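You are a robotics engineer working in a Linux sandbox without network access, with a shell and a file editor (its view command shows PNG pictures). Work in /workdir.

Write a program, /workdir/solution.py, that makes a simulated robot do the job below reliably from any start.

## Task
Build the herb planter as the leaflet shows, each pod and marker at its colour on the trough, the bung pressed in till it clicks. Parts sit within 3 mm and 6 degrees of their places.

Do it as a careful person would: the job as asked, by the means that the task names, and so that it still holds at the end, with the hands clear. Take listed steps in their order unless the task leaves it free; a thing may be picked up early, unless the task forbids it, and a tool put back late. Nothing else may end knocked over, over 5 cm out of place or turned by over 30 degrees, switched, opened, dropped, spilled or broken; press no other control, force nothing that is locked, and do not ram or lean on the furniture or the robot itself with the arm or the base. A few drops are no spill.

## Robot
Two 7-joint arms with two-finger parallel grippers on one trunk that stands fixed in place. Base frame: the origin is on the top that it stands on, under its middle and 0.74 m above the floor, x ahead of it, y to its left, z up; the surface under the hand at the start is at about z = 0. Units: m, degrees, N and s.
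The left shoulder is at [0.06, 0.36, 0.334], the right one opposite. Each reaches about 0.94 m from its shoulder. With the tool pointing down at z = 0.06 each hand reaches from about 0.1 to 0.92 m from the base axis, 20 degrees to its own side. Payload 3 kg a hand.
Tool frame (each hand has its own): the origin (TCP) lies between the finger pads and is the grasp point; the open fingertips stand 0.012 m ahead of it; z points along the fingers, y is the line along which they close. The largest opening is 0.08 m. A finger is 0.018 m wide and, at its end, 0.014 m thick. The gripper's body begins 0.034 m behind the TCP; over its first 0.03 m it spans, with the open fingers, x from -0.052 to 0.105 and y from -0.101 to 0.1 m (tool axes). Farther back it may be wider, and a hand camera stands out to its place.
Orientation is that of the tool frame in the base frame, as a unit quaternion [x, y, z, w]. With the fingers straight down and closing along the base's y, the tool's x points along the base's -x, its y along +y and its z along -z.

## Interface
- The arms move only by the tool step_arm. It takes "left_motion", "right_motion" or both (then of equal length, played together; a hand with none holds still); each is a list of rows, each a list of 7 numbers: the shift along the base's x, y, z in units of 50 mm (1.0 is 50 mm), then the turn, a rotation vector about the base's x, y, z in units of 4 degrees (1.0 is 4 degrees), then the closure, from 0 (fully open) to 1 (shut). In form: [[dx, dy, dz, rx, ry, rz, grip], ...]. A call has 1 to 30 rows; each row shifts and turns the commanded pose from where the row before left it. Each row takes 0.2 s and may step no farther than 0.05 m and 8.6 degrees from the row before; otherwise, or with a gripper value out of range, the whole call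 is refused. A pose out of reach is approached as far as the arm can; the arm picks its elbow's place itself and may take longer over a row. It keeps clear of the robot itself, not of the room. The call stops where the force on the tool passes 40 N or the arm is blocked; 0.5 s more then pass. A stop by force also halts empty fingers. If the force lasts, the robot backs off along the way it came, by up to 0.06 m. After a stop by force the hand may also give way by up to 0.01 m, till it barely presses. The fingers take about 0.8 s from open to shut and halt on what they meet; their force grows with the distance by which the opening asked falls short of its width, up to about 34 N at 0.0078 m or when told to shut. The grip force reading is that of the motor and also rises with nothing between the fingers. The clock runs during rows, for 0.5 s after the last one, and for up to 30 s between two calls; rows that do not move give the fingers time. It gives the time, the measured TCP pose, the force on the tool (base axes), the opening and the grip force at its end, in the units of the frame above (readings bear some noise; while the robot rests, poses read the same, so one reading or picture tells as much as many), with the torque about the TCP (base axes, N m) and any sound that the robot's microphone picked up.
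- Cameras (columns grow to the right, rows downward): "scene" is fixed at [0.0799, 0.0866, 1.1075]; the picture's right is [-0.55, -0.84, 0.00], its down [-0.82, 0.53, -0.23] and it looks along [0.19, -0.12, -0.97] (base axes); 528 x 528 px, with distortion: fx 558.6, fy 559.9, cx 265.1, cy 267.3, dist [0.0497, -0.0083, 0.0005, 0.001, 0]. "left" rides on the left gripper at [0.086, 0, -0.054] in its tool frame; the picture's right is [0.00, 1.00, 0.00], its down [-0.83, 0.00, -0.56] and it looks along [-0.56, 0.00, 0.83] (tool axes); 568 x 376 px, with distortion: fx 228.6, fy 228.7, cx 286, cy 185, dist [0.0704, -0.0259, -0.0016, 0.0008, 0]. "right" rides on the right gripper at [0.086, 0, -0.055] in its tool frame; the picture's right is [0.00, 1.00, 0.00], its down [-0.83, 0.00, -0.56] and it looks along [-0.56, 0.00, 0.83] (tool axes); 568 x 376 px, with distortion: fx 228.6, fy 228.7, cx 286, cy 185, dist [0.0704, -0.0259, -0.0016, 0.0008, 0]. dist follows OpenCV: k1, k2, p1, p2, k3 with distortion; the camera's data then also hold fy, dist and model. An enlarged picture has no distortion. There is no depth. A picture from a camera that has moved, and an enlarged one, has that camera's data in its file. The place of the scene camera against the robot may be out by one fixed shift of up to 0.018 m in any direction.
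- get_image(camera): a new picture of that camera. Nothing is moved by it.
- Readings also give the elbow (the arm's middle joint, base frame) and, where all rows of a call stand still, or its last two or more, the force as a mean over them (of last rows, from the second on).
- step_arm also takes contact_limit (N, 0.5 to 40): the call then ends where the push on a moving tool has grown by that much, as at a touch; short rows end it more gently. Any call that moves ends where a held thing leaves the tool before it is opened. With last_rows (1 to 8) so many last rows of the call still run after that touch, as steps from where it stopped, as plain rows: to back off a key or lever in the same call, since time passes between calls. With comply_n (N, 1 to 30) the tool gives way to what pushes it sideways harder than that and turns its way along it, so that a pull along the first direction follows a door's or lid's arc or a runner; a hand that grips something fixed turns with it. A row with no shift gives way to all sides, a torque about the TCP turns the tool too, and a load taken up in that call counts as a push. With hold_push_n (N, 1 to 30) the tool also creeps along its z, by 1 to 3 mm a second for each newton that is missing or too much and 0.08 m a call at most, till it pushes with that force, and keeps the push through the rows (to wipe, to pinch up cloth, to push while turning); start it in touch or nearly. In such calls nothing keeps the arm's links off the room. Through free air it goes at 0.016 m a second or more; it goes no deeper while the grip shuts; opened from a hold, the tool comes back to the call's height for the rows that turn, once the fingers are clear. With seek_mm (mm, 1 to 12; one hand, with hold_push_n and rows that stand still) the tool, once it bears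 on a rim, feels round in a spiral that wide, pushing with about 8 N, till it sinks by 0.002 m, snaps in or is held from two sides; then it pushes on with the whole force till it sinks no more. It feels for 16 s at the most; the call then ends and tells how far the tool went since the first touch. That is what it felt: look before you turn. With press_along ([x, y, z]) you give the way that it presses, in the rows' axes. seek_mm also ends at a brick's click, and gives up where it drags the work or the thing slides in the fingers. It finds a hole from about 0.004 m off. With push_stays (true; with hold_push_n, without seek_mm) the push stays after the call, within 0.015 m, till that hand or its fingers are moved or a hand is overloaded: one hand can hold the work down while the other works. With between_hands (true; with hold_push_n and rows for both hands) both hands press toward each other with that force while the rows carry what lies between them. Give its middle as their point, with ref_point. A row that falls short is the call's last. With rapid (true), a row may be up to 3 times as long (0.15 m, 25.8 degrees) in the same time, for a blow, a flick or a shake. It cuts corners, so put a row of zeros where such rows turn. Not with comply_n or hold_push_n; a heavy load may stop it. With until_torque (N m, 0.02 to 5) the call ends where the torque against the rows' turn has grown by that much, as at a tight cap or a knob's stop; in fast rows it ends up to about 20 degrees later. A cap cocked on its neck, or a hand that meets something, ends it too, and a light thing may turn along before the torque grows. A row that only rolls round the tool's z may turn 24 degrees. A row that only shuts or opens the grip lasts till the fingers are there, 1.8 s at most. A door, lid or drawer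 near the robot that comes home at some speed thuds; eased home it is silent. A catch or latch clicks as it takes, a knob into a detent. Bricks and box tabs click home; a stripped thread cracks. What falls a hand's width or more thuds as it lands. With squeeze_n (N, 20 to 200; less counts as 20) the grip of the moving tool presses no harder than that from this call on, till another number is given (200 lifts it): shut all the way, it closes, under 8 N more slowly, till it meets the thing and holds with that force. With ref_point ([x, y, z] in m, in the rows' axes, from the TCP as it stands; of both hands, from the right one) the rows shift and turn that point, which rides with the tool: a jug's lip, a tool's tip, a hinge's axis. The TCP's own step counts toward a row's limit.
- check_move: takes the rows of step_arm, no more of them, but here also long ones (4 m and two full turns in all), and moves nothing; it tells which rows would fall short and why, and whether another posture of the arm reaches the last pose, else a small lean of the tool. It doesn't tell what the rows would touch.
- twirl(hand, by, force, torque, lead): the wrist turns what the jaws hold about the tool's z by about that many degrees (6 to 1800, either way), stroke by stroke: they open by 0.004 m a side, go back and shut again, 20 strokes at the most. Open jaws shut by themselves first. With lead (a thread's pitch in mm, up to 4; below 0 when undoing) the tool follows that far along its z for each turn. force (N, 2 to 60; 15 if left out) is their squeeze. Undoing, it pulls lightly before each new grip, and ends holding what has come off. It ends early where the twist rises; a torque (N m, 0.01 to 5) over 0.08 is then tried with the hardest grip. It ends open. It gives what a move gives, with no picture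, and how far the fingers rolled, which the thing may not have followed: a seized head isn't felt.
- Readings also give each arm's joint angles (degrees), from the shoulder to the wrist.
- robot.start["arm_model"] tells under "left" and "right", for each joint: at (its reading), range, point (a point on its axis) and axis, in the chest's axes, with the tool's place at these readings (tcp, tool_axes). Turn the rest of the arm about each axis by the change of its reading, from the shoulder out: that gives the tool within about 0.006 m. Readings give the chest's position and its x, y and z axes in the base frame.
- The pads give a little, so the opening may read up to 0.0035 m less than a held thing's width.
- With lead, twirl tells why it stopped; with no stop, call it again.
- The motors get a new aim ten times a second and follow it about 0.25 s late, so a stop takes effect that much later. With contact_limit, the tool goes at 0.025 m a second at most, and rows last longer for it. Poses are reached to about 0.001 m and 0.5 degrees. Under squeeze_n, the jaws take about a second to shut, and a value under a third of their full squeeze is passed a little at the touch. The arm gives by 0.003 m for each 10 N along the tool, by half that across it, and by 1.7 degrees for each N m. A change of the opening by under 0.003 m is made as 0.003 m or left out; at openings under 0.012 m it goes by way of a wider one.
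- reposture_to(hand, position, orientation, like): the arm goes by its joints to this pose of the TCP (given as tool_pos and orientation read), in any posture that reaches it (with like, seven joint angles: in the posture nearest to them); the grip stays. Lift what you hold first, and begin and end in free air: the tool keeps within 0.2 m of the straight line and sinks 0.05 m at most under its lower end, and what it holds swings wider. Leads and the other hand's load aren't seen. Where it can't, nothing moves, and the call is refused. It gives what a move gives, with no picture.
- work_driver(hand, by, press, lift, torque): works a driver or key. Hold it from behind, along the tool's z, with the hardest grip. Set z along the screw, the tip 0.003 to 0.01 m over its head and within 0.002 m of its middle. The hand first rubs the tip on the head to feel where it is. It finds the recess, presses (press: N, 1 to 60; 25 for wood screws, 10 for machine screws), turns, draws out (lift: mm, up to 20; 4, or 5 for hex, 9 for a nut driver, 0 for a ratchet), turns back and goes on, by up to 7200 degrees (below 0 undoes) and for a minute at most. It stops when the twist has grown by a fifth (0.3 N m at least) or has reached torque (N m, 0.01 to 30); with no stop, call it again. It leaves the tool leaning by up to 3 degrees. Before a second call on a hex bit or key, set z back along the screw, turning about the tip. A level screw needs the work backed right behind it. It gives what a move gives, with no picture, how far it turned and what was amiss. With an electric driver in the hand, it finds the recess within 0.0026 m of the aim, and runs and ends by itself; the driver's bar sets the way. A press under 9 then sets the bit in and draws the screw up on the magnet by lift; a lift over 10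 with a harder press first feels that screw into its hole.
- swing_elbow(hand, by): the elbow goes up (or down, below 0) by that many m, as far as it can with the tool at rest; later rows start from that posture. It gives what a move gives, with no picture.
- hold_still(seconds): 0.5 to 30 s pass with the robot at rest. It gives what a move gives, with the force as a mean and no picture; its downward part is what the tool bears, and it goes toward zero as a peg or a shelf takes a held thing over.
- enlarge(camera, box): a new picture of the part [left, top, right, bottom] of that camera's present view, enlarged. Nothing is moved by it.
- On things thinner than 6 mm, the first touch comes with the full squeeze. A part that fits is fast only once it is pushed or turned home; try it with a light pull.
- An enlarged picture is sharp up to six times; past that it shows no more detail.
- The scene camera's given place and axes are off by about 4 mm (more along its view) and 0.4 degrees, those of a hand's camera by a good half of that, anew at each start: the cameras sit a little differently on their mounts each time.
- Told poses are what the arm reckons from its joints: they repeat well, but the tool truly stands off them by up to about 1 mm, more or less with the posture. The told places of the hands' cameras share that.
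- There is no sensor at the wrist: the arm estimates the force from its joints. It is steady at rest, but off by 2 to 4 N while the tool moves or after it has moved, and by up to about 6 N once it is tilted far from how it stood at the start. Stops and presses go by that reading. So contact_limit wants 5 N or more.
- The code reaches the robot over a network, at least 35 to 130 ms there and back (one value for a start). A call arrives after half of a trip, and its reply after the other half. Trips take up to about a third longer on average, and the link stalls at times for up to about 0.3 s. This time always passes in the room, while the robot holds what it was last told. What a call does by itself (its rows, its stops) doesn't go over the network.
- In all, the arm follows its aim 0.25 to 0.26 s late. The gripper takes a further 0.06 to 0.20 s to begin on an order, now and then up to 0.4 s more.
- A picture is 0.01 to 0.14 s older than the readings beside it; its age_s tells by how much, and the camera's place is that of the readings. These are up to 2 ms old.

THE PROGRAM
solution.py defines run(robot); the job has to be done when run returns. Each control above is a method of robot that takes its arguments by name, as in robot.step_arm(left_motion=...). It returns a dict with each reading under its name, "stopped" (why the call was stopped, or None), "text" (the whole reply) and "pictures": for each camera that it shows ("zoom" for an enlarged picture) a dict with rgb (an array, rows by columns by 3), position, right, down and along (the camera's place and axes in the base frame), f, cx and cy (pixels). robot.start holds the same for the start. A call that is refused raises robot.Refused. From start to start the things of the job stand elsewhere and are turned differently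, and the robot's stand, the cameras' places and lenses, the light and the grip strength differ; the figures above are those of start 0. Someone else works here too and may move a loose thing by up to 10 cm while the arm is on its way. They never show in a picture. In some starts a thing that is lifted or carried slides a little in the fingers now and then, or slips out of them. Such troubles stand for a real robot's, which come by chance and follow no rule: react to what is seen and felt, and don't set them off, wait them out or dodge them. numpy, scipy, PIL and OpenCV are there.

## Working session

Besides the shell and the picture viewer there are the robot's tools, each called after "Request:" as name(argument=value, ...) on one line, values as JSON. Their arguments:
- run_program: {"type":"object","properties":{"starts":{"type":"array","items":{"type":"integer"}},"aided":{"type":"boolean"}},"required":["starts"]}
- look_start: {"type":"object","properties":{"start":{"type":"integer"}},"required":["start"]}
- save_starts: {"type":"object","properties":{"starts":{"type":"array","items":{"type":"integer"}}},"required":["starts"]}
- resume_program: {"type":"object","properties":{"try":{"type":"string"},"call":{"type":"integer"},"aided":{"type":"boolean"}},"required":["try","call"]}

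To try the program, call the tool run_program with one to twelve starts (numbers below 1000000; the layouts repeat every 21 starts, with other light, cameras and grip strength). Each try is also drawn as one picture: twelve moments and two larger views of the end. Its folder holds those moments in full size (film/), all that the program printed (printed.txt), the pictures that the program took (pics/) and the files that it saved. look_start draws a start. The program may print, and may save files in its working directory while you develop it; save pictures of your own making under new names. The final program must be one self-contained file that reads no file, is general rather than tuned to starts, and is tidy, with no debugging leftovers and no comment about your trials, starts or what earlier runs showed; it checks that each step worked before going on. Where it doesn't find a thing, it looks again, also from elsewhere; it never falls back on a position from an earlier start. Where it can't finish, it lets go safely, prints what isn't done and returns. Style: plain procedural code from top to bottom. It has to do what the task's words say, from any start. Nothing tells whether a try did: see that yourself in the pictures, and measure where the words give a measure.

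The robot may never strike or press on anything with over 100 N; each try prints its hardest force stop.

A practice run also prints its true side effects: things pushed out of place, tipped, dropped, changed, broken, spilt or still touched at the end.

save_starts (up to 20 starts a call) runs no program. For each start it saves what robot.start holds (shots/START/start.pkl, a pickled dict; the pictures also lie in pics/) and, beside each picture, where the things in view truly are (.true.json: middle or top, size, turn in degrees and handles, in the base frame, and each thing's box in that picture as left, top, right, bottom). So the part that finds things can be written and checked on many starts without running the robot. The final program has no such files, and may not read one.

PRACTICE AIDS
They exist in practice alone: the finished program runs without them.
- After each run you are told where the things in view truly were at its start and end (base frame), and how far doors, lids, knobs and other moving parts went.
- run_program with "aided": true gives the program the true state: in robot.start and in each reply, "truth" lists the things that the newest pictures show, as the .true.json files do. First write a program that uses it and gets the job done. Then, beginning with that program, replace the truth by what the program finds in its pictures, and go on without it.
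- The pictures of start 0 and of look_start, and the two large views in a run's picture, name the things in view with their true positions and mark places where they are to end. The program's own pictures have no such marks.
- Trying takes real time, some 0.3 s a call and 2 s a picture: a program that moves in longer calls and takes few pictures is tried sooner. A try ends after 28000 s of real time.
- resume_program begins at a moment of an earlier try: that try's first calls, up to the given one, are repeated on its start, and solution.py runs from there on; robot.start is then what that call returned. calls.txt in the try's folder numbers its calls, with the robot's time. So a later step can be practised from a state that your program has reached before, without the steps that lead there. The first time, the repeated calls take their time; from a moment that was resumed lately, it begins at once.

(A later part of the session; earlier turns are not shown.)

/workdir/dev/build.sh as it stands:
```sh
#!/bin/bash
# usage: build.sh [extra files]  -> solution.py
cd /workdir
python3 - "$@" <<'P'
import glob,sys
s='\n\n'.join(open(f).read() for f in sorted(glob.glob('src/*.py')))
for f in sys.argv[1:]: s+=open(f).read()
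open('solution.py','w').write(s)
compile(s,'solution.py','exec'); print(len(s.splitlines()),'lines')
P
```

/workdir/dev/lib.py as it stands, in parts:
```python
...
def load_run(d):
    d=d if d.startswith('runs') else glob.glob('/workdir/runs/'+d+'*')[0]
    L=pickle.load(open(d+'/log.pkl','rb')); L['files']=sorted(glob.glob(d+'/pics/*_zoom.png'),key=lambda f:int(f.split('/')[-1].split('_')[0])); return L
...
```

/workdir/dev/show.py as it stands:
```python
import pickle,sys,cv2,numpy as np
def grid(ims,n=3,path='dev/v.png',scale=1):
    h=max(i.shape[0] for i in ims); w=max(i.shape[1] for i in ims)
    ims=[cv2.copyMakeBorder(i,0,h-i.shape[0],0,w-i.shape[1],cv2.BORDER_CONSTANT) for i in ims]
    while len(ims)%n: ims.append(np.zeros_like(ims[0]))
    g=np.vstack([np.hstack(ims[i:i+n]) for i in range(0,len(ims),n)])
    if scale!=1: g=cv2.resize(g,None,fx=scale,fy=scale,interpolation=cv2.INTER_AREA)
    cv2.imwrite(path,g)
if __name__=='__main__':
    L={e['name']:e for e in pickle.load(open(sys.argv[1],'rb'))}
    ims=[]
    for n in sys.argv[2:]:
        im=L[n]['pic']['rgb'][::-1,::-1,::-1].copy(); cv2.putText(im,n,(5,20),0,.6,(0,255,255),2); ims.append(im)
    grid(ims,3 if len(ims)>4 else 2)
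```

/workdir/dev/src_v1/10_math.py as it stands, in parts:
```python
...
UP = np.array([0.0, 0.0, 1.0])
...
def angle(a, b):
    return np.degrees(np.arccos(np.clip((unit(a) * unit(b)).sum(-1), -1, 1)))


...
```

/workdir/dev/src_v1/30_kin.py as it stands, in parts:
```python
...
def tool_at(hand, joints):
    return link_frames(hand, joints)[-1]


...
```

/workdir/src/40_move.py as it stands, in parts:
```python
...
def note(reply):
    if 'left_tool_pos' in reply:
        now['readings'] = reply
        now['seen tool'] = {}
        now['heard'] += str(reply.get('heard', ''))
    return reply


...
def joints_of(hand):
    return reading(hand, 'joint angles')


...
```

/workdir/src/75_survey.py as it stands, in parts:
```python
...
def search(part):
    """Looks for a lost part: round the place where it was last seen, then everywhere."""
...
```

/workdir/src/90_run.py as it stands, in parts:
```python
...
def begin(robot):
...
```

View /workdir/runs/027_start9/film.png

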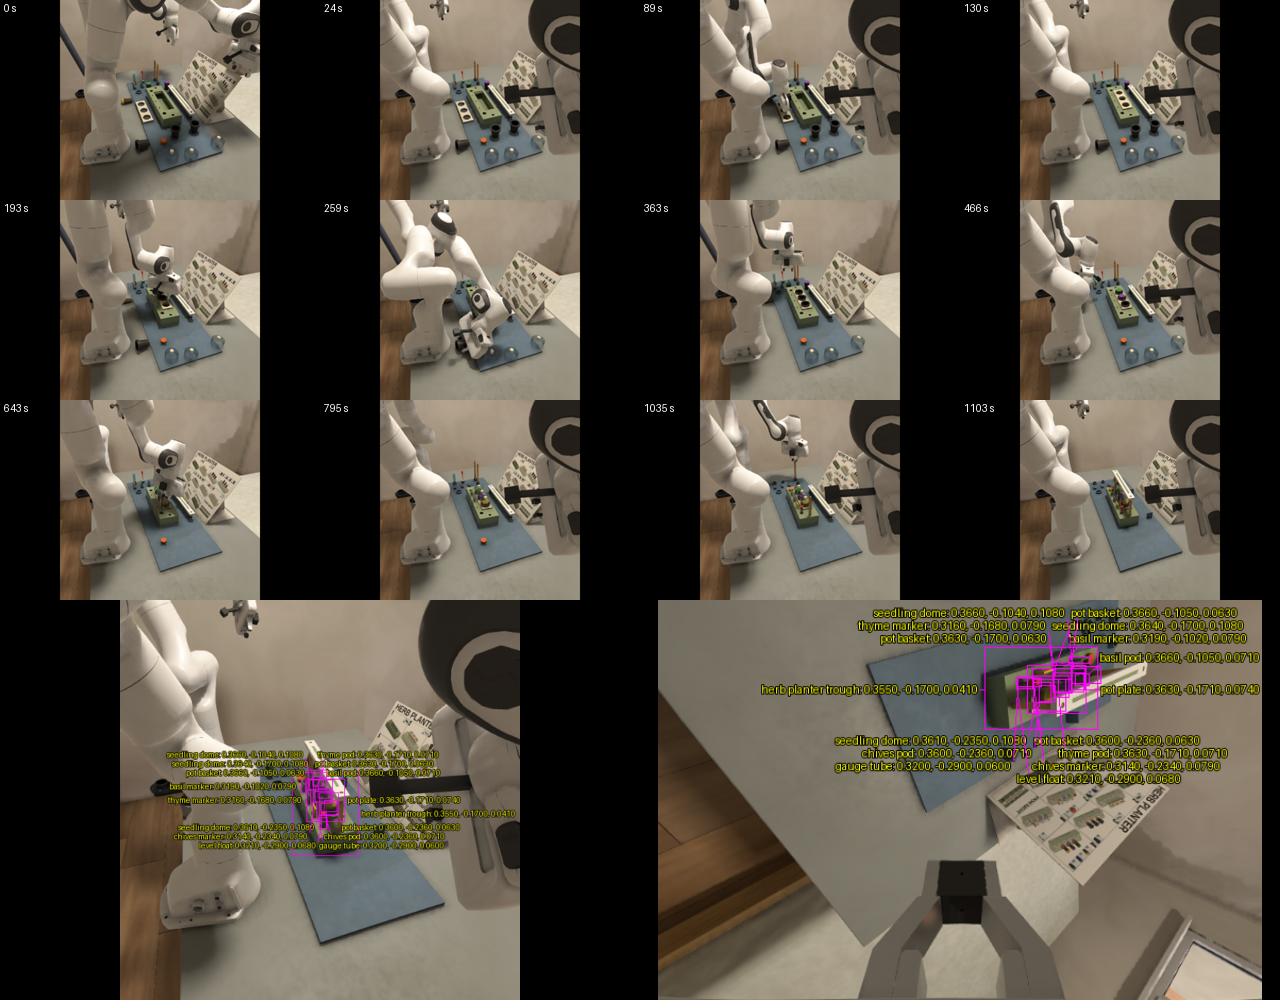

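```bash
cd /workdir && sed -n 3,30p runs/027_start0/printed.txt | cut -c1-220; echo; sed -n 3,18p runs/027_start9/printed.txt | cut -c1-220; cat dev/lib.py dev/ov.py; grep -h "sink left\|glide" runs/027_start0/printed.txt | cut -c1-150
```

```text
[  36  16] == plate: left cost 8 lean 0 yaw 169 at [ 203. -100.   10.    0. -101.]  (0s)
[  78  17]    refit 0.75 (was 0.66) [ 0.72 -0.69 -0.66] tilt 0.1 free 0.75/0.2
[  83  18]    refit 0.77 (was 0.66) [0.06 0.04 0.06] tilt 0.1 free 0.77/0.2
[  91  18]    held 22.9 [ 0.01 -0.58 -0.24 -0.13 -0.03  0.07]
[  93  20]    in hand 0.68 bottom [-1.27  0.26 -0.11] top [-1.21  0.27 -0.11] turn [ 0.06 -0.23  0.23]
[  93  20]    trough 0.67 [ 0.24  0.33 -0.38 -0.01]
[  96  22]    in hand 0.62 bottom [ 0.25  0.2  -0.3 ] top [ 0.2   0.21 -0.3 ] turn [ 0.03  0.19 -0.08]
[  96  22]    trough 0.64 [-0.01  0.12  0.04 -0.01]
[  99  22]      stopped: stopped in row 11 (left hand): touch 
[  99  22]    sink left 5.6 F [-0.3  0.9  0.2] off [ 1.07 -0.72] at [ 0.83  9.02 71.44] open 22.9
[ 108  22]      stopped: stopped in row 3 (left hand): it sank and bears again, or is held from two sides {'the left tool went since the first touch': [-0.0006, 0.0005, -0.0024]}
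[ 108  22]    push moved [-0.4  0.1 -2. ] F [-0.2  0.5 -1.1]
[ 110  22]      stopped: stopped in row 5 (left hand): touch 
[ 110  22]    sink left 3.5 F [-1.1  1.3  2.5] off [ 0.  -0.3] at [ 1.75  8.54 67.69] open 22.9
Setback: the plate stuck 4 mm short of its seat.
[ 113  24]    in hand 0.67 bottom [-0.43  0.   -0.78] top [-0.31 -0.3  -0.78] turn [-1.15 -0.46  0.29]
[ 113  24]    trough 0.69 [0.34 0.67 0.03 0.34]
[ 116  26]    in hand 0.60 bottom [ 0.42  0.15 -0.24] top [ 0.36  0.14 -0.24] turn [-0.04  0.21 -0.13]
[ 116  26]    trough 0.67 [ 0.05 -0.01  0.06 -0.02]
[ 119  26]      stopped: stopped in row 11 (left hand): touch 
[ 119  26]    sink left 5.8 F [0.3 0.4 0.5] off [ 0.81 -0.16] at [ 0.27  8.83 71.57] open 22.9
[ 124  26]      stopped: stopped in row 3 (left hand): it sank and bears again, or is held from two sides {'the left tool went since the first touch': [-0.0012, -0.0003, -0.0058]}
[ 124  26]    push moved [-1.2 -0.3 -6. ] F [-2.8  4.   5.6]
[ 126  26]    sink left -0.3 F [0.  0.6 2. ] off [0.2 0. ] at [ 0.5   7.88 65.54] open 22.9
[ 130  27]    trough 0.65 [ 0.38 -0.8  -0.08 -0.08]
[ 130  27]    confirm 0.78 [ 0.33  0.12 -0.48 -0.17 -0.03  0.01] 
[ 130  27] == basket: left cost 10 lean 0 yaw 164 at [ 369. -297.   10.    0.   74.]  (2s)
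[ 136  28]    refit 0.53 (was 0.40) [ 0.43 -0.74  0.8 ] tilt 0.1 free 0.53/0.6

[  37  16] == plate: left cost 10 lean 0 yaw -179 at [ 248. -178.   10.    0.   91.]  (0s)
[  79  17]    refit 0.78 (was 0.72) [0.85 0.52 0.04] tilt 0.0 free 0.78/0.1
[  84  18]    refit 0.75 (was 0.72) [0.07 0.08 0.19] tilt 0.1 free 0.75/0.3
[  91  18]    held 22.7 [-0.    0.28 -0.47 -0.06  0.02  0.13]
[  93  20]    in hand 0.66 bottom [-2.29  0.15  0.19] top [-2.31  0.1   0.19] turn [-0.2   0.1  -0.25]
[  93  20]    trough 0.75 [-0.34  0.82  0.09  0.02]
[  96  22]    in hand 0.64 bottom [ 0.27 -0.14 -0.05] top [ 0.23 -0.14 -0.05] turn [0.01 0.15 0.02]
[  96  22]    trough 0.79 [-0.14  0.15 -0.11 -0.  ]
[  99  22]      stopped: stopped in row 11 (left hand): touch 
[  99  22]    sink left 4.7 F [ 1.3 -0.9  0.8] off [0.11 0.01] at [-0.07  8.1  70.58] open 22.7
[ 117  22]      stopped: None {'the left tool went since the first touch': [-0.0026, 0.0049, 0.0001]}
[ 117  22]    push moved [-2.3  4.1 -5.1] F [ 6.5 -9.7  6. ]
[ 118  22]    sink left -0.5 F [ 5.7 -5.8  7.5] off [-0.1  0.2] at [-4.34  4.32 65.45] open 22.7
[ 123  23]    trough 0.78 [-5.01 -4.    0.21 -2.64]
[ 123  23]    confirm 0.86 [ 0.32  0.17 -0.46  0.07 -0.03  0.03] 
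[ 123  23] == basket: right cost 3 lean 0 yaw 137 at [ 456. -409.   11.    0.   17.]  (0s)
import glob,pickle,sys,time
sys.path.insert(0,'/workdir/dev')
from show import grid
for _f in sorted(glob.glob('/workdir/src/*.py')): exec(compile(open(_f).read(),_f,'exec'))
np.set_printoptions(precision=2,suppress=True,linewidth=170)
STARTS=[0,1,3,4,5,6,8,9,11,12,14,17]
def reset():
    now.clear(); now['colour cast']={h:np.zeros(2) for h in HANDS}; now['parts']=[]; now['camera fix']={h:np.eye(4) for h in HANDS}
    now.update(trough=None,fixtures=[],held={h:None for h in HANDS},missed={h:[] for h in HANDS})
def prep(v):
    v['smooth']=cv2.GaussianBlur(np.float32(v['rgb']),(0,0),0.7); return v
def survey_of(s):
    V,t=pickle.load(open(f'/workdir/runs/012_start{s}/survey.pkl','rb'))
    return [prep(v) for p in V for v in p],t
def kind_of(n):
    for a,b in (('basil','green'),('thyme','purple'),('chives','yellow')):
        if a in n: return n.replace(a,b)
    return n.split()[-1]
def draw(v,items,hiders=(),flip=True,scale=1):
    im=cv2.resize(v['rgb'][:,:,::-1].copy(),None,fx=scale,fy=scale,interpolation=cv2.INTER_CUBIC)
    for kind,pose in items:
        eye=camera_of(v)[:3,3]; P,T,N,C=outline(kind,pose,eye)
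        P=P[(P-eye)@camera_of(v)[:3,2]>10]
        if len(P): P=P[~hidden(list(hiders)+hand_solids(v['tool'],v['opening']),eye,P)]
        for a in (project(v,P)+.5)*scale-.5:
            if abs(a).max()<5000: cv2.circle(im,(int(a[0]*16),int(a[1]*16)),14,(255,0,255),-1,cv2.LINE_AA,4)
    return im[::-1,::-1].copy() if flip else im
def pv(p): return np.concatenate([p[:3,3],[angle(p[:3,2],UP),heading(p[:3,0])]])
def load_run(d):
    d=d if d.startswith('runs') else glob.glob('/workdir/runs/'+d+'*')[0]
    L=pickle.load(open(d+'/log.pkl','rb')); L['files']=sorted(glob.glob(d+'/pics/*_zoom.png'),key=lambda f:int(f.split('/')[-1].split('_')[0])); return L
def view_of(L,i):
    v=dict(L['views'][i]); v['rgb']=cv2.imread(L['files'][i])[:,:,::-1].copy(); v['id']=i; return prep(v)
def restore(L,e):
    reset(); now.update(pickle.loads(pickle.dumps(e['state']))); return [view_of(L,i) for i in e['views']],now['parts'][e['idx']]
def label(im,t): cv2.putText(im,t,(5,18),0,.55,(0,255,255),2); return im
exec(open('/workdir/dev/lib.py').read())
L=load_run(sys.argv[1]); ims=[]
for i in map(int,sys.argv[2:]):
    i-=1; E=[e for e in L['fits'] if e['views'][-1]==i or (i in e['views'] and e['tag']!='refit')]
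    reset(); now.update(L['world']); v=view_of(L,i); items=[]
    for e in E:
        restore(L,e); items.append(('trough',e['result'][1]) if e['tag']=='trough' else (e['kind'],e['result'][1] if 'result' in e else e['pose']))
    ims.append(label(draw(v,items),str(i+1)+' '+' '.join(e['tag'] for e in E)))
grid(ims,3 if len(ims)>4 else 2)
[  99  22]    sink left 5.6 F [-0.3  0.9  0.2] off [ 1.07 -0.72] at [ 0.83  9.02 71.44] open 22.9
[ 110  22]    sink left 3.5 F [-1.1  1.3  2.5] off [ 0.  -0.3] at [ 1.75  8.54 67.69] open 22.9
[ 119  26]    sink left 5.8 F [0.3 0.4 0.5] off [ 0.81 -0.16] at [ 0.27  8.83 71.57] open 22.9
[ 126  26]    sink left -0.3 F [0.  0.6 2. ] off [0.2 0. ] at [ 0.5   7.88 65.54] open 22.9
[ 162  33]    sink left 0.3 F [-1.1  0.3  5.4] off [ 0.47 -0.31] at [-65.6    8.56  35.34] open 50.7
[ 198  40]    sink left 0.2 F [-1.1  2.8  5.7] off [ 0.44 -0.56] at [ 0.61  8.44 35.25] open 50.3
[ 233  47]    sink left 0.3 F [-1.   1.6  6.6] off [ 0.64 -0.08] at [66.24  8.78 35.31] open 50.0
[ 275  54]    sink left -0.0 F [-0.9  0.   2.2] off [0.25 0.26] at [-66.24   8.3   38.98] open 33.7
[ 318  61]    sink left 0.1 F [-1.3  1.7  2.3] off [0.27 0.16] at [-0.11  8.38 39.12] open 33.7
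[ 352  68]    sink left 0.2 F [-0.6  0.7  3.9] off [-0.13 -0.2 ] at [66.3   8.05 39.19] open 33.3
[ 391  75]    sink left 0.0 F [-0.4  0.3  3. ] off [0.16 0.21] at [-66.21   8.37  81.01] open 14.8
[ 424  82]    sink left 0.1 F [-0.5 -0.8  2.7] off [-0.03  0.27] at [-0.18  7.95 81.06] open 15.2
[ 466  91]    sink left 0.3 F [-1.3 -1.4 -0.2] off [0.37 0.05] at [66.08  8.46 81.31] open 14.8
[ 499 100]    sink left 14.8 F [-0.1  0.3  0.3] off [ 0.44 -0.04] at [-65.91 -38.49  70.79] open 34.0
[ 504 100]    sink left -0.3 F [-0.3  1.6  4.5] off [0.  0.2] at [-65.33 -37.91  55.69] open 34.0
[ 538 107]    sink left 1.2 F [-1.4  1.1  1.4] off [ 0.21 -0.  ] at [  0.04 -38.76  57.18] open 33.7
[ 572 110]    glide True [ 307.12 -151.42  161.51]
[ 581 114]    sink left -0.6 F [0.1 1.9 1.8] off [-0.36 -0.41] at [ 66.43 -39.4   55.38] open 33.7
[ 624 121]    sink left 5.5 F [0.1 0.6 1.6] off [-0.28 -0.64] at [-120.35  -30.29   69.52] open 26.6
[ 638 121]    sink left 5.4 F [0.7 0.2 1.1] off [0.11 0.41] at  open 0.0
[ 687 127]    sink left -0.1 F [-1.4 -0.2  3.6] off [ 0.11 -0.13] at [121.29 -29.74  17.92] open 19.6
[ 728 134]    sink left 0.8 F [ 0.4  0.7 -0.1] off [0.7  0.26] at [120.87 -29.07  18.81] open 11.8
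[ 771 141]    sink left -0.3 F [-0.6 -0.1  4.6] off [ 0.23 -0.14] at [148.18   8.53  17.74] open 13.7
[ 805 148]    sink left -0.5 F [-0.4  1.1  4.4] off [ 0.02 -0.41] at [-147.3     7.96   17.52] open 14.1
[ 839 154]    sink left -1.6 F [-0.8  0.2  0.5] off [0.2  0.28] at [ -0.17   8.13 175.24] open 31.8
```

```bash
cd /workdir && export OMP_NUM_THREADS=1 OPENBLAS_NUM_THREADS=1 && cat dev/show.py && python3 dev/ov.py 027_start9 18 19 21 22
```

```text
import pickle,sys,cv2,numpy as np
def grid(ims,n=3,path='dev/v.png',scale=1):
    h=max(i.shape[0] for i in ims); w=max(i.shape[1] for i in ims)
    ims=[cv2.copyMakeBorder(i,0,h-i.shape[0],0,w-i.shape[1],cv2.BORDER_CONSTANT) for i in ims]
    while len(ims)%n: ims.append(np.zeros_like(ims[0]))
    g=np.vstack([np.hstack(ims[i:i+n]) for i in range(0,len(ims),n)])
    if scale!=1: g=cv2.resize(g,None,fx=scale,fy=scale,interpolation=cv2.INTER_AREA)
    cv2.imwrite(path,g)
if __name__=='__main__':
    L={e['name']:e for e in pickle.load(open(sys.argv[1],'rb'))}
    ims=[]
    for n in sys.argv[2:]:
        im=L[n]['pic']['rgb'][::-1,::-1,::-1].copy(); cv2.putText(im,n,(5,20),0,.6,(0,255,255),2); ims.append(im)
    grid(ims,3 if len(ims)>4 else 2)
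```

View /workdir/dev/v.png

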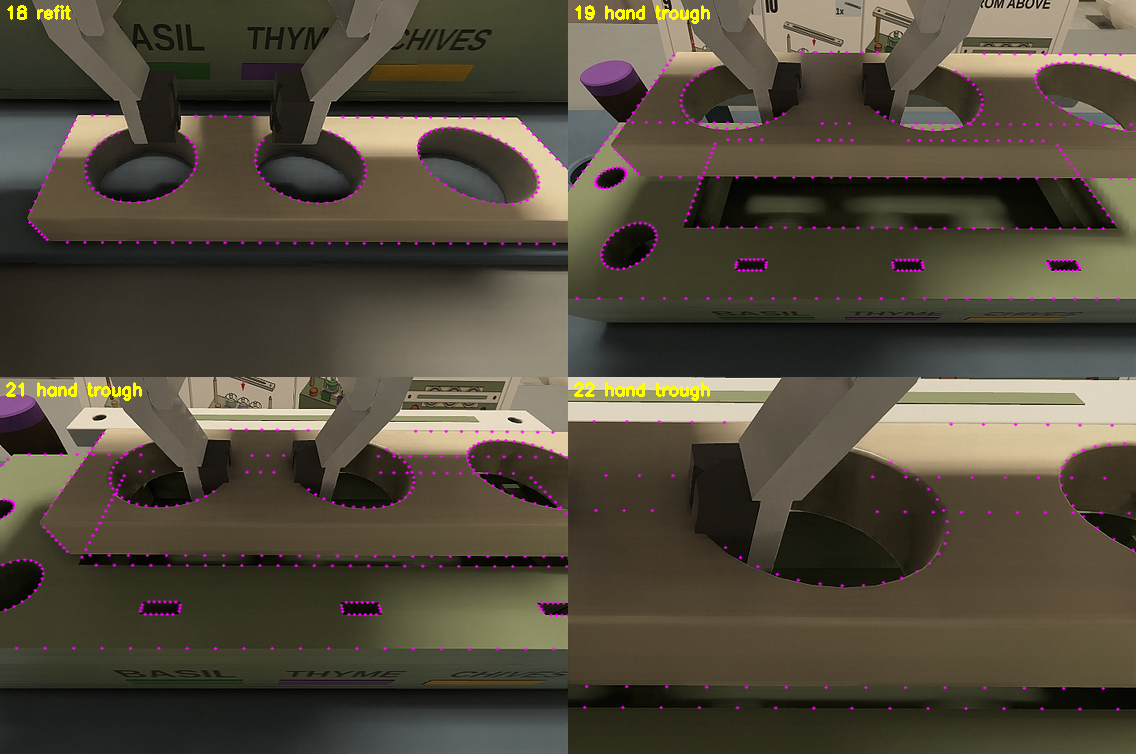

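```bash
cd /workdir && export OMP_NUM_THREADS=1 OPENBLAS_NUM_THREADS=1 && cat > dev/g1.py <<'E'
exec(open('/workdir/dev/lib.py').read())
import re
L=load_run(sys.argv[1]); t0,t1=map(float,sys.argv[2:4]); h=sys.argv[4]
for n,text,_ in L['events']:
    m=re.search(r'^t: ([\d.]+)',text,re.M)
    if m and t0<=float(m.group(1))<=t1:
        g=lambda k: re.search(h+'_'+k+r': (.*)',text).group(1)
        print(m.group(1),g('tool_pos'),g('joint angles'))
E
python3 dev/g1.py 027_start9 735 815 left; python3 dev/g1.py 027_start9 843 875 right; awk '$2>735 && $2<812' runs/027_start9/calls.txt | cut -c1-200; ls runs/027_start9/film
```

```text
735.1 [0.2477, 0.1131, 0.0735] [-50.1, -27.7, 105.1, 154.9, -125.0, -9.0, 6.7]
738.1 [0.2477, 0.113, 0.0497] [-62.7, -25.7, 118.9, 153.3, -128.7, -3.4, 11.0]
740.7 [0.2477, 0.113, 0.0496] [-62.7, -25.7, 118.9, 153.3, -128.7, -3.4, 11.0]
743.1 [0.2472, 0.1131, 0.1403] [-30.4, -35.6, 83.4, 153.3, -134.2, -23.8, 15.6]
749.8 [0.2737, -0.1605, 0.3262] [-22.4, -24.5, 78.7, 126.9, -117.6, -11.9, 8.0]
752.0 [0.2889, -0.185, 0.3412] [-33.3, -31.2, 85.8, 118.6, -118.5, -18.5, 15.3]
758.6 [0.3263, -0.2478, 0.5078] [-42.5, -40.2, 79.7, 97.5, -109.8, -27.3, 26.9]
760.0 [0.333, -0.2493, 0.4995] [-45.9, -40.8, 82.3, 94.2, -114.6, -29.0, 32.7]
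766.6 [0.3499, -0.2233, 0.6991] [-38.8, -32.2, 69.6, 86.3, -108.6, -21.7, 31.9]
768.8 [0.3791, -0.2267, 0.6689] [-51.3, -37.7, 74.5, 79.7, -112.7, -29.0, 43.9]
775.6 [0.4117, -0.1706, 0.7915] [-51.5, -32.8, 67.0, 75.0, -105.7, -24.6, 43.9]
778.0 [0.4456, -0.1833, 0.7392] [-64.4, -36.9, 74.8, 68.3, -112.9, -30.8, 56.3]
784.7 [0.4433, -0.1162, 0.8664] [-54.8, -27.5, 66.2, 68.3, -107.9, -21.0, 49.8]
787.7 [0.4927, -0.1335, 0.7953] [-75.4, -36.2, 74.1, 59.6, -110.7, -32.3, 65.5]
788.8 [0.5287, -0.083, 0.8394] [-89.2, -33.0, 81.9, 45.3, -122.5, -33.2, 83.5]
795.5 [0.4606, -0.0309, 0.9758] [-70.2, -19.9, 76.6, 47.3, -128.4, -18.7, 76.5]
800.7 [0.541, -0.0486, 0.889] [-33.9, -5.9, 62.3, 78.6, -75.4, 1.3, -1.8]
803.1 [0.5594, -0.1869, 0.583] [14.0, 10.2, 35.6, 94.5, -57.1, 21.1, -42.5]
805.2 [0.3143, -0.2343, 0.1638] [59.6, 26.7, 11.2, 110.2, -40.4, 41.6, -82.5]
805.9 [0.3146, -0.2345, 0.1643] [59.5, 26.7, 11.3, 110.2, -40.4, 41.5, -82.4]
809.6 [0.3108, -0.2341, 0.1152] [60.9, 31.7, 9.4, 110.0, -45.3, 37.4, -77.6]
814.6 [0.3106, -0.2335, 0.0942] [61.5, 34.1, 8.6, 109.4, -47.0, 35.9, -75.8]
845.1 [0.2798, -0.4326, 0.1218] [64.1, 17.6, -94.6, 159.0, -140.5, -28.1, 34.4]
852.1 [0.5955, -0.4071, 0.2494] [72.7, 54.3, -93.9, 123.3, -113.2, -32.6, 80.7]
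854.2 [0.6086, -0.3985, 0.2901] [70.6, 45.5, -86.7, 110.0, -146.3, -32.9, 118.7]
860.9 [0.752, -0.291, 0.3623] [69.7, 30.4, -75.1, 112.2, -82.0, 1.9, 74.5]
864.1 [0.7404, -0.2978, 0.4208] [73.7, 14.5, -70.5, 113.5, -64.4, 24.3, 55.6]
866.9 [0.3871, -0.1734, 0.5576] [29.0, -30.0, 0.4, 115.0, 0.4, 95.1, -0.7]
869.4 [0.3292, -0.0486, 0.1245] [2.0, 2.2, 46.4, 154.3, -3.8, 24.3, -35.3]
870.2 [0.3296, -0.0486, 0.1247] [2.0, 2.2, 46.4, 154.2, -3.7, 24.4, -35.3]
872.9 [0.3305, -0.0477, 0.0995] [4.5, 8.8, 41.4, 153.1, -17.8, 21.5, -24.9]
384 735.1 s step_arm
385 735.2 s enlarge
386 738.1 s step_arm
387 740.7 s step_arm
388 743.1 s step_arm
389 749.8 s step_arm
390 752.0 s step_arm
391 758.6 s step_arm
392 760.0 s step_arm
393 766.6 s step_arm
394 768.8 s step_arm
395 775.6 s step_arm
396 778.0 s step_arm
397 784.7 s step_arm
398 787.7 s step_arm
399 788.8 s reposture_to
400 795.5 s step_arm
401 800.7 s step_arm
402 803.1 s reposture_to
403 805.2 s reposture_to
404 805.9 s step_arm
405 806.0 s enlarge
406 806.1 s enlarge
407 809.6 s step_arm
408 809.8 s enlarge
409 809.9 s enlarge
00_0s.png
01_24s.png
02_89s.png
03_130s.png
04_193s.png
05_259s.png
06_363s.png
07_466s.png
08_643s.png
09_795s.png
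10_1035s.png
11_1103s.png
```

View /workdir/start0/pics/000_scene.png

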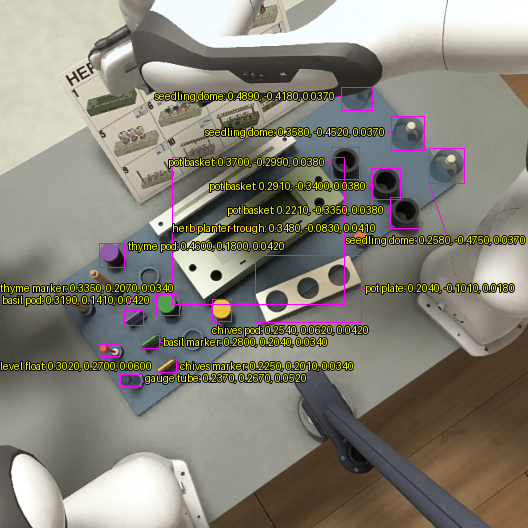

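```bash
cd /workdir && cat > dev/x3.py <<'E'

def _run(robot):
    begin(robot)
    h='left'; q0=joints_of(h); q1=np.array([59.6,26.7,11.2,110.2,-40.4,41.6,-82.5])
    print('start',q0)
    def go(q,like=True):
        pose=tool_at(h,q)
        try:
            r=robot.reposture_to(hand=h,position=(pose[:3,3]/1000).tolist(),orientation=Rotation.from_matrix(pose[:3,:3]).as_quat().tolist(),**({'like':q.tolist()} if like else {}))
            note(r); print('OK ',q,pose[:3,3],'->',joints_of(h),r['stopped']); return True
        except robot.Refused as e: print('REF',q,pose[:3,3],'lean %.0f'%angle(pose[:3,2],-UP),str(e)[:400])
    for f in (1,0.5,0.35,0.25,0.15,0.1,0.05):
        if go(q0+f*(q1-q0)): go(q0)
    q=joints_of(h)
    for f in np.arange(1,11)/10: go(q+f*(q1-q))
E
dev/build.sh dev/tail.py dev/x3.py; grep -n "^38[678] " runs/027_start9/calls.txt
```

```text
2107 lines
386:386 738.1 s step_arm
387:387 740.7 s step_arm
388:388 743.1 s step_arm
```

Request:
resume_program(try="027_start9", call=388, aided=true)

```text
start 9: the program ran to its end; ended at 764 s after 21 calls; force stops 2, the hardest at 40 N; side effects: hp chives sign is still touched; picture: runs/028_start9/film.png
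truly, at the start (base frame, m): herb planter trough middle [0.362, -0.175, 0.041], turned -89.0 degrees; pot plate middle [0.248, -0.177, 0.018], turned -89.0 degrees; pot basket middle [0.181, -0.42, 0.022], turned -41.0 degrees; seedling dome middle [0.284, -0.525, 0.037], turned -95.0 degrees; basil pod middle [0.341, 0.05, 0.042], turned -89.0 degrees; basil marker middle [0.305, 0.114, 0.034], turned -89.0 degrees; pot basket middle [0.351, -0.409, 0.038], turned -129.0 degrees; seedling dome middle [0.366, -0.547, 0.037], turned -8.0 degrees; thyme pod middle [0.469, 0.028, 0.042], turned 80.0 degrees; thyme marker middle [0.36, 0.115, 0.034], turned -89.0 degrees; pot basket middle [0.456, -0.409, 0.038], turned -89.0 degrees; seedling dome middle [0.515, -0.523, 0.037], turned 16.0 degrees; chives pod middle [0.17, -0.035, 0.016], turned -92.0 degrees; chives marker middle [0.25, 0.114, 0.034], turned -89.0 degrees; gauge tube middle [0.265, 0.179, 0.052], turned -89.0 degrees; level float middle [0.33, 0.18, 0.06], turned -89.0 degrees
truly, at the end (base frame, m): herb planter trough middle [0.355, -0.17, 0.041], turned -92.0 degrees; pot plate middle [0.363, -0.17, 0.074], turned -92.0 degrees; pot basket middle [0.36, -0.236, 0.063], turned -34.0 degrees; seedling dome middle [0.36, -0.236, 0.108], turned -35.0 degrees; basil pod middle [0.367, -0.105, 0.071], turned -115.0 degrees; basil marker middle [0.319, -0.102, 0.079], turned -93.0 degrees; pot basket middle [0.363, -0.17, 0.063], turned -72.0 degrees; seedling dome middle [0.363, -0.17, 0.108], turned 74.0 degrees; thyme pod middle [0.363, -0.171, 0.071], turned 44.0 degrees; thyme marker middle [0.316, -0.168, 0.079], turned -92.0 degrees; pot basket middle [0.366, -0.104, 0.063], turned -34.0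 degrees; seedling dome middle [0.366, -0.104, 0.108], turned 65.0 degrees; chives pod middle [0.361, -0.236, 0.071], turned -151.0 degrees; gauge tube middle [0.265, 0.179, 0.052], turned -89.0 degrees; lamp post middle [0.43, 0.116, 0.095], turned -89.0 degrees; lamp post middle [0.429, 0.181, 0.095], turned -89.0 degrees
hing moved
OK  [  -8.2   -20.25   65.65  142.45 -110.38   -7.6    -9.23] [255.32 -87.68 258.11] -> [  -7.6  -19.8   64.9  142.9 -108.6   -7.2  -11.5] None
OK  [ -30.8  -35.9   83.8  153.2 -133.7  -24.    15.2] [247.25 113.   139.43] -> [ -30.9  -37.1   83.4  153.6 -131.2  -24.8   12.5] None
OK  [ -17.24  -26.51   72.91  146.75 -119.7   -14.16    0.54] [252.27 -20.99 205.25] -> [ -17.4  -26.3   73.   146.7 -119.8  -14.2    0.4] None
OK  [ -30.8  -35.9   83.8  153.2 -133.7  -24.    15.2] [247.25 113.   139.43] -> [ -30.7  -37.4   83.2  153.8 -130.6  -24.9   12.1] None
OK  [ -21.76  -29.64   76.54  148.9  -124.37  -17.44    5.43] [251.54  19.5  180.03] -> [ -22.2  -29.3   77.4  148.1 -126.7  -17.4    8. ] None
OK  [ -30.8  -35.9   83.8  153.2 -133.7  -24.    15.2] [247.25 113.   139.43] -> [ -30.8  -37.3   83.   154.1 -130.1  -24.7   10.9] None
OK  [ -26.28  -32.77   80.17  151.05 -129.03  -20.72   10.31] [250.18  64.4  157.62] -> [ -26.6  -33.8   80.3  151.1 -127.7  -21.4    9.3] None
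OK  [ -30.8  -35.9   83.8  153.2 -133.7  -24.    15.2] [247.25 113.   139.43] -> [ -30.9  -37.2   83.4  153.6 -131.2  -24.8   12.8] None
OK  [ -21.85  -30.81   76.18  149.26 -122.12  -18.16    3.27] [252.36  19.27 181.23] -> [ -22.3  -31.9   76.1  149.8 -119.3  -18.9    0.7] None
OK  [ -12.8   -24.42   68.96  144.92 -113.04  -11.52   -6.26] [254.27 -56.74 233.99] -> [ -13.8  -25.    70.3  143.9 -116.2  -12.    -2.3] None
OK  [  -3.75  -18.03   61.74  140.58 -103.96   -4.88  -15.79] [ 259.8  -113.85  285.74] -> [  -1.3  -16.8   59.5  141.2 -101.7   -3.7  -18.6] None
OK  [  5.3  -11.64  54.52 136.24 -94.88   1.76 -25.32] [ 272.07 -154.98  325.49] -> [  6.7 -11.3  53.2 136.4 -94.    2.1 -26.4] None
OK  [ 14.35  -5.25  47.3  131.9  -85.8    8.4  -34.85] [ 289.92 -184.71  345.43] -> [ 12.1  -5.5  49.5 131.9 -86.6   8.1 -33.7] None
OK  [ 23.4    1.14  40.08 127.56 -76.72  15.04 -44.38] [ 309.06 -206.85  342.14] -> [ 13.2   1.3  50.3 127.6 -77.8  15.  -43.6] None
OK  [ 32.45   7.53  32.86 123.22 -67.64  21.68 -53.91] [ 324.16 -223.19  316.71] -> [ 31.9   7.7  33.4 123.1 -67.9  21.8 -53.6] None
OK  [ 41.5   13.92  25.64 118.88 -58.56  28.32 -63.44] [ 330.95 -233.66  273.85] -> [ 40.9  14.   26.2 118.9 -59.4  28.3 -62.8] None
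OK  [ 50.55  20.31  18.42 114.54 -49.48  34.96 -72.97] [ 327.53 -237.41  220.43] -> [ 49.8  20.4  19.3 114.5 -49.5  35.3 -73. ] None
OK  [ 59.6  26.7  11.2 110.2 -40.4  41.6 -82.5] [ 314.4  -234.08  163.71] -> [ 58.5  26.8  12.4 110.3 -41.4  41.8 -81.8] None
cpu 1
```

```bash
cd /workdir; head -8 runs/028_start9/printed.txt
```

```text
start [ -30.8  -35.9   83.8  153.2 -133.7  -24.    15.2]
REF [ 59.6  26.7  11.2 110.2 -40.4  41.6 -82.5] [ 314.4  -234.08  163.71] lean 22 it found no way there; nothing moved
REF [ 14.4   -4.6   47.5  131.7  -87.05   8.8  -33.65] [ 289.16 -185.57  341.88] lean 52 it found no way there; nothing moved
REF [   0.84  -13.99   58.39  138.15 -101.04   -1.04  -19.  ] [ 264.19 -136.62  304.47] lean 50 it found no way there; nothing moved
OK  [  -8.2   -20.25   65.65  142.45 -110.38   -7.6    -9.23] [255.32 -87.68 258.11] -> [  -7.6  -19.8   64.9  142.9 -108.6   -7.2  -11.5] None
OK  [ -30.8  -35.9   83.8  153.2 -133.7  -24.    15.2] [247.25 113.   139.43] -> [ -30.9  -37.1   83.4  153.6 -131.2  -24.8   12.5] None
OK  [ -17.24  -26.51   72.91  146.75 -119.7   -14.16    0.54] [252.27 -20.99 205.25] -> [ -17.4  -26.3   73.   146.7 -119.8  -14.2    0.4] None
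OK  [ -30.8  -35.9   83.8  153.2 -133.7  -24.    15.2] [247.25 113.   139.43] -> [ -30.7  -37.4   83.2  153.8 -130.6  -24.9   12.1] None
```

```bash
cd /workdir && export OMP_NUM_THREADS=1 OPENBLAS_NUM_THREADS=1 && awk '{t=substr($0,2,4)+0} (t>=196 && t<=360) || (t>=426 && t<=543)' runs/027_start9/printed.txt | cut -c1-170; python3 dev/ov.py 027_start9 48 49 77 78 81 82
```

```text
[ 196  37]    trough 0.86 [ 0.06  0.25 -0.03 -0.05]
[ 196  37]    confirm 0.55 [-0.3   0.22 -0.06  0.09 -0.18  0.  ] 
[ 196  37] == basket: right cost 69 lean 50 yaw -160 at [ 209. -417.   18.   79.  -83.] STAGE (15s)
[ 221  38]    refit 0.34 (was 0.48) [ 2.34  2.53 -4.54] tilt 79.1 free 0.34/79.1
[ 225  38]      stopped: None {'right hand out of reach, approached as far as the arm can': "row 15 (row 15: the arm would meet the robot's body; short by 0.004 m and 0.0
[ 228  38] == basket: right cost 72 lean 43 yaw -164 at [ 211. -415.   14.   79.  -84.] STAGE (15s)
[ 250  39]    refit 0.36 (was 0.48) [-0.03 -0.1   0.1 ] tilt 78.9 free 0.36/78.9
[ 256  40]    refit 0.43 (was 0.48) [ 0.03 -0.18  0.68] tilt 79.0 free 0.43/79.0
[ 264  40]    held 39.5 [-0.45  0.11 -0.21  0.12  0.14 -0.16]
[ 278  41]    in hand 0.49 bottom [ 3.2   0.34 -0.85] top [ 2.84  1.52 -0.25] turn [-1.15 -0.73  0.75]
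[ 283  42]    in hand 0.32 bottom [-1.79  0.02 -0.24] top [-1.88 -0.   -0.08] turn [ 0.02 -0.19 -0.01]
[ 285  43]    in hand 0.32 bottom [-0.28  0.17  0.44] top [-0.27  0.08  0.43] turn [ 0.03  0.02 -0.09]
[ 287  43]    sink left -1.5 F [ 0.   0.6 -0.5] off [-0.11 -0.14] at [278.18  53.52  25.83] open 39.5
[ 291  43] == basket: right cost 21 lean 43 yaw -150 at [ 402. -449.   29.   80.  120.]  (1s)
[ 298  44]    refit 0.28 (was 0.48) [ 4.85 -1.42 -5.21] tilt 80.6 free 0.28/80.6
[ 303  45]    refit 0.36 (was 0.48) [0.44 0.18 1.05] tilt 79.7 free 0.36/79.7
[ 311  45]    held 49.8 [-0.13 -0.07  0.02 -0.07  0.08 -0.03]
[ 317  47]    in hand 0.62 bottom [ 1.42  0.35 -2.95] top [ 2.08  1.22 -3.44] turn [ 0.01 -0.85 -1.5 ]
[ 317  47]    trough 0.63 [ 1.59  0.72 -0.56 -0.  ]
[ 319  49]    in hand 0.56 bottom [ 0.14 -0.02 -0.03] top [ 0.02 -0.02  0.06] turn [0.01 0.15 0.  ]
[ 319  49]    trough 0.51 [-0.04 -0.12  0.11 -0.1 ]
[ 326  49]      stopped: stopped in row 28 (right hand): touch 
[ 326  49]    sink left 2.2 F [ 3.3 -1.9 -0.7] off [ 0.54 -0.41] at [65.98  8.88 37.23] open 49.8
[ 329  49]      stopped: stopped in row 3 (right hand): the force on the tool passed its limit at 40 N (the readings are from after the stop) {'the right tool went since 
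[ 329  49]    push moved [ 0.4 -0.1  0.2] F [2.7 0.4 0.3]
[ 330  49]      stopped: stopped in row 4 (right hand): touch 
[ 330  49]    sink left 2.1 F [3.1 0.1 1.1] off [0.6 0. ] at [65.86 10.12 37.12] open 49.8
[ 335  51]    in hand 0.62 bottom [-0.14  0.03  0.03] top [-0.05  0.04 -0.04] turn [ 0.   -0.12 -0.01]
[ 335  51]    trough 0.63 [ 0.04  0.01 -0.02  0.05]
[ 337  53]    in hand 0.60 bottom [ 0.08 -0.05 -0.02] top [0.04 0.02 0.01] turn [ 0.06  0.05 -0.04]
[ 337  53]    trough 0.55 [-0.19 -0.12 -0.03 -0.09]
[ 339  55]    in hand 0.59 bottom [-0.01 -0.    0.02] top [-0.05 -0.1   0.05] turn [-0.08  0.05  0.07]
[ 339  55]    trough 0.56 [-0.05 -0.17 -0.1  -0.04]
[ 344  55]      stopped: stopped in row 21 (right hand): touch 
[ 344  55]    sink left 10.1 F [ 2.6 -1.8  0.9] off [0.07 0.08] at [65.81  8.06 45.12] open 49.8
[ 353  55]      stopped: stopped in row 3 (right hand): the force on the tool passed its limit at 40 N (the readings are from after the stop) {'the right tool went since 
[ 353  55]    push moved [-1.6 -1.2 -8. ] F [ 2.6 -1.3  1.4]
[ 354  55]      stopped: stopped in row 4 (right hand): touch 
[ 354  55]    sink left 2.1 F [ 3.3 -1.2  1. ] off [ 0.  -0.1] at [65.99  6.72 37.14] open 49.8
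[ 358  56]    trough 0.50 [-0.15 -2.89  0.15 -0.5 ]
[ 358  56]    confirm 0.53 [1.07 0.48 0.15 0.58 0.33 0.  ] 
[ 358  56] == green pod: right cost 5 lean 0 yaw 68 at [342.  49.  10.   0. -37.]  (1s)
[ 426  70]    trough 0.65 [-0.01 -0.14 -0.01 -0.04]
[ 426  70]    confirm 0.90 [ 0.63 -0.3   0.9   0.33  0.11 -0.  ] 
[ 426  70] == yellow pod: left cost 47 lean 20 yaw 1 at [202. -36.  14.  85. -89.] STAGE (14s)
[ 453  71]    refit 0.75 (was 0.68) [-0.24  0.38  0.61] tilt 84.3 free 0.75/84.3
[ 458  72]    refit 0.81 (was 0.68) [0.05 0.   0.68] tilt 85.3 free 0.81/85.3
[ 466  72]    held 33.6 [-0.01  0.03 -0.23  0.05 -0.13 -0.1 ]
[ 469  73]    in hand 0.81 bottom [-0.39 -0.23  1.21] top [-0.59  0.48  0.43] turn [-0.22 -0.73 -0.61]
[ 475  74]    in hand 0.77 bottom [-0.    0.01  0.01] top [-0.01  0.01 -0.01] turn [-0.   -0.02 -0.  ]
[ 478  74]    sink left -0.3 F [-1.7 -1.2  2.7] off [ 0.44 -0.34] at [  87.83 -173.56   23.51] open 33.6
[ 482  74] == yellow pod: right cost 26 lean 49 yaw -90 at [ 178. -250.   14.   86.  180.]  (1s)
[ 499  75]    refit 0.72 (was 0.68) [-0.83 -1.16 -0.78] tilt 84.4 free 0.72/84.4
[ 503  76]    refit 0.79 (was 0.68) [-0.09  0.01  0.01] tilt 84.3 free 0.79/84.3
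[ 511  76]    held 33.4 [-0.1   0.31  0.21  0.27  0.09  0.13]
[ 522  76]    glide True [ 178.7  -227.41  180.24]
[ 529  78]    in hand 0.81 bottom [-3.97  7.29 -0.19] top [-0.25  0.27 -2.34] turn [-3.86 -3.75  5.61]
[ 529  78]    trough 0.64 [ 0.12  0.09 -0.57 -0.  ]
[ 531  80]    in hand 0.86 bottom [-0.28 -0.01  0.19] top [-0.24 -0.02  0.16] turn [ 0.   -0.05  0.01]
[ 531  80]    trough 0.71 [ 0.18 -0.04  0.05  0.06]
[ 534  82]    in hand 0.85 bottom [ 0.13 -0.02 -0.06] top [ 0.07 -0.   -0.02] turn [ 0.    0.06 -0.01]
[ 534  82]    trough 0.60 [ 0.25  0.48 -0.21 -0.08]
[ 540  82]      stopped: stopped in row 24 (right hand): touch 
[ 540  82]    sink left 6.0 F [ 2.  -2.8  2.1] off [ 0.16 -0.16] at [66.03  8.1  45.02] open 34.2
[ 543  83]    trough 0.54 [-0.27 -0.09  0.2  -0.03]
[ 543  83]    confirm 0.89 [ 1.34 -0.1   0.55  0.03  0.15 -0.  ] 
[ 543  83] == dome: right cost 3 lean 0 yaw -22 at [ 516. -523.   12.    0.  173.]  (0s)
```

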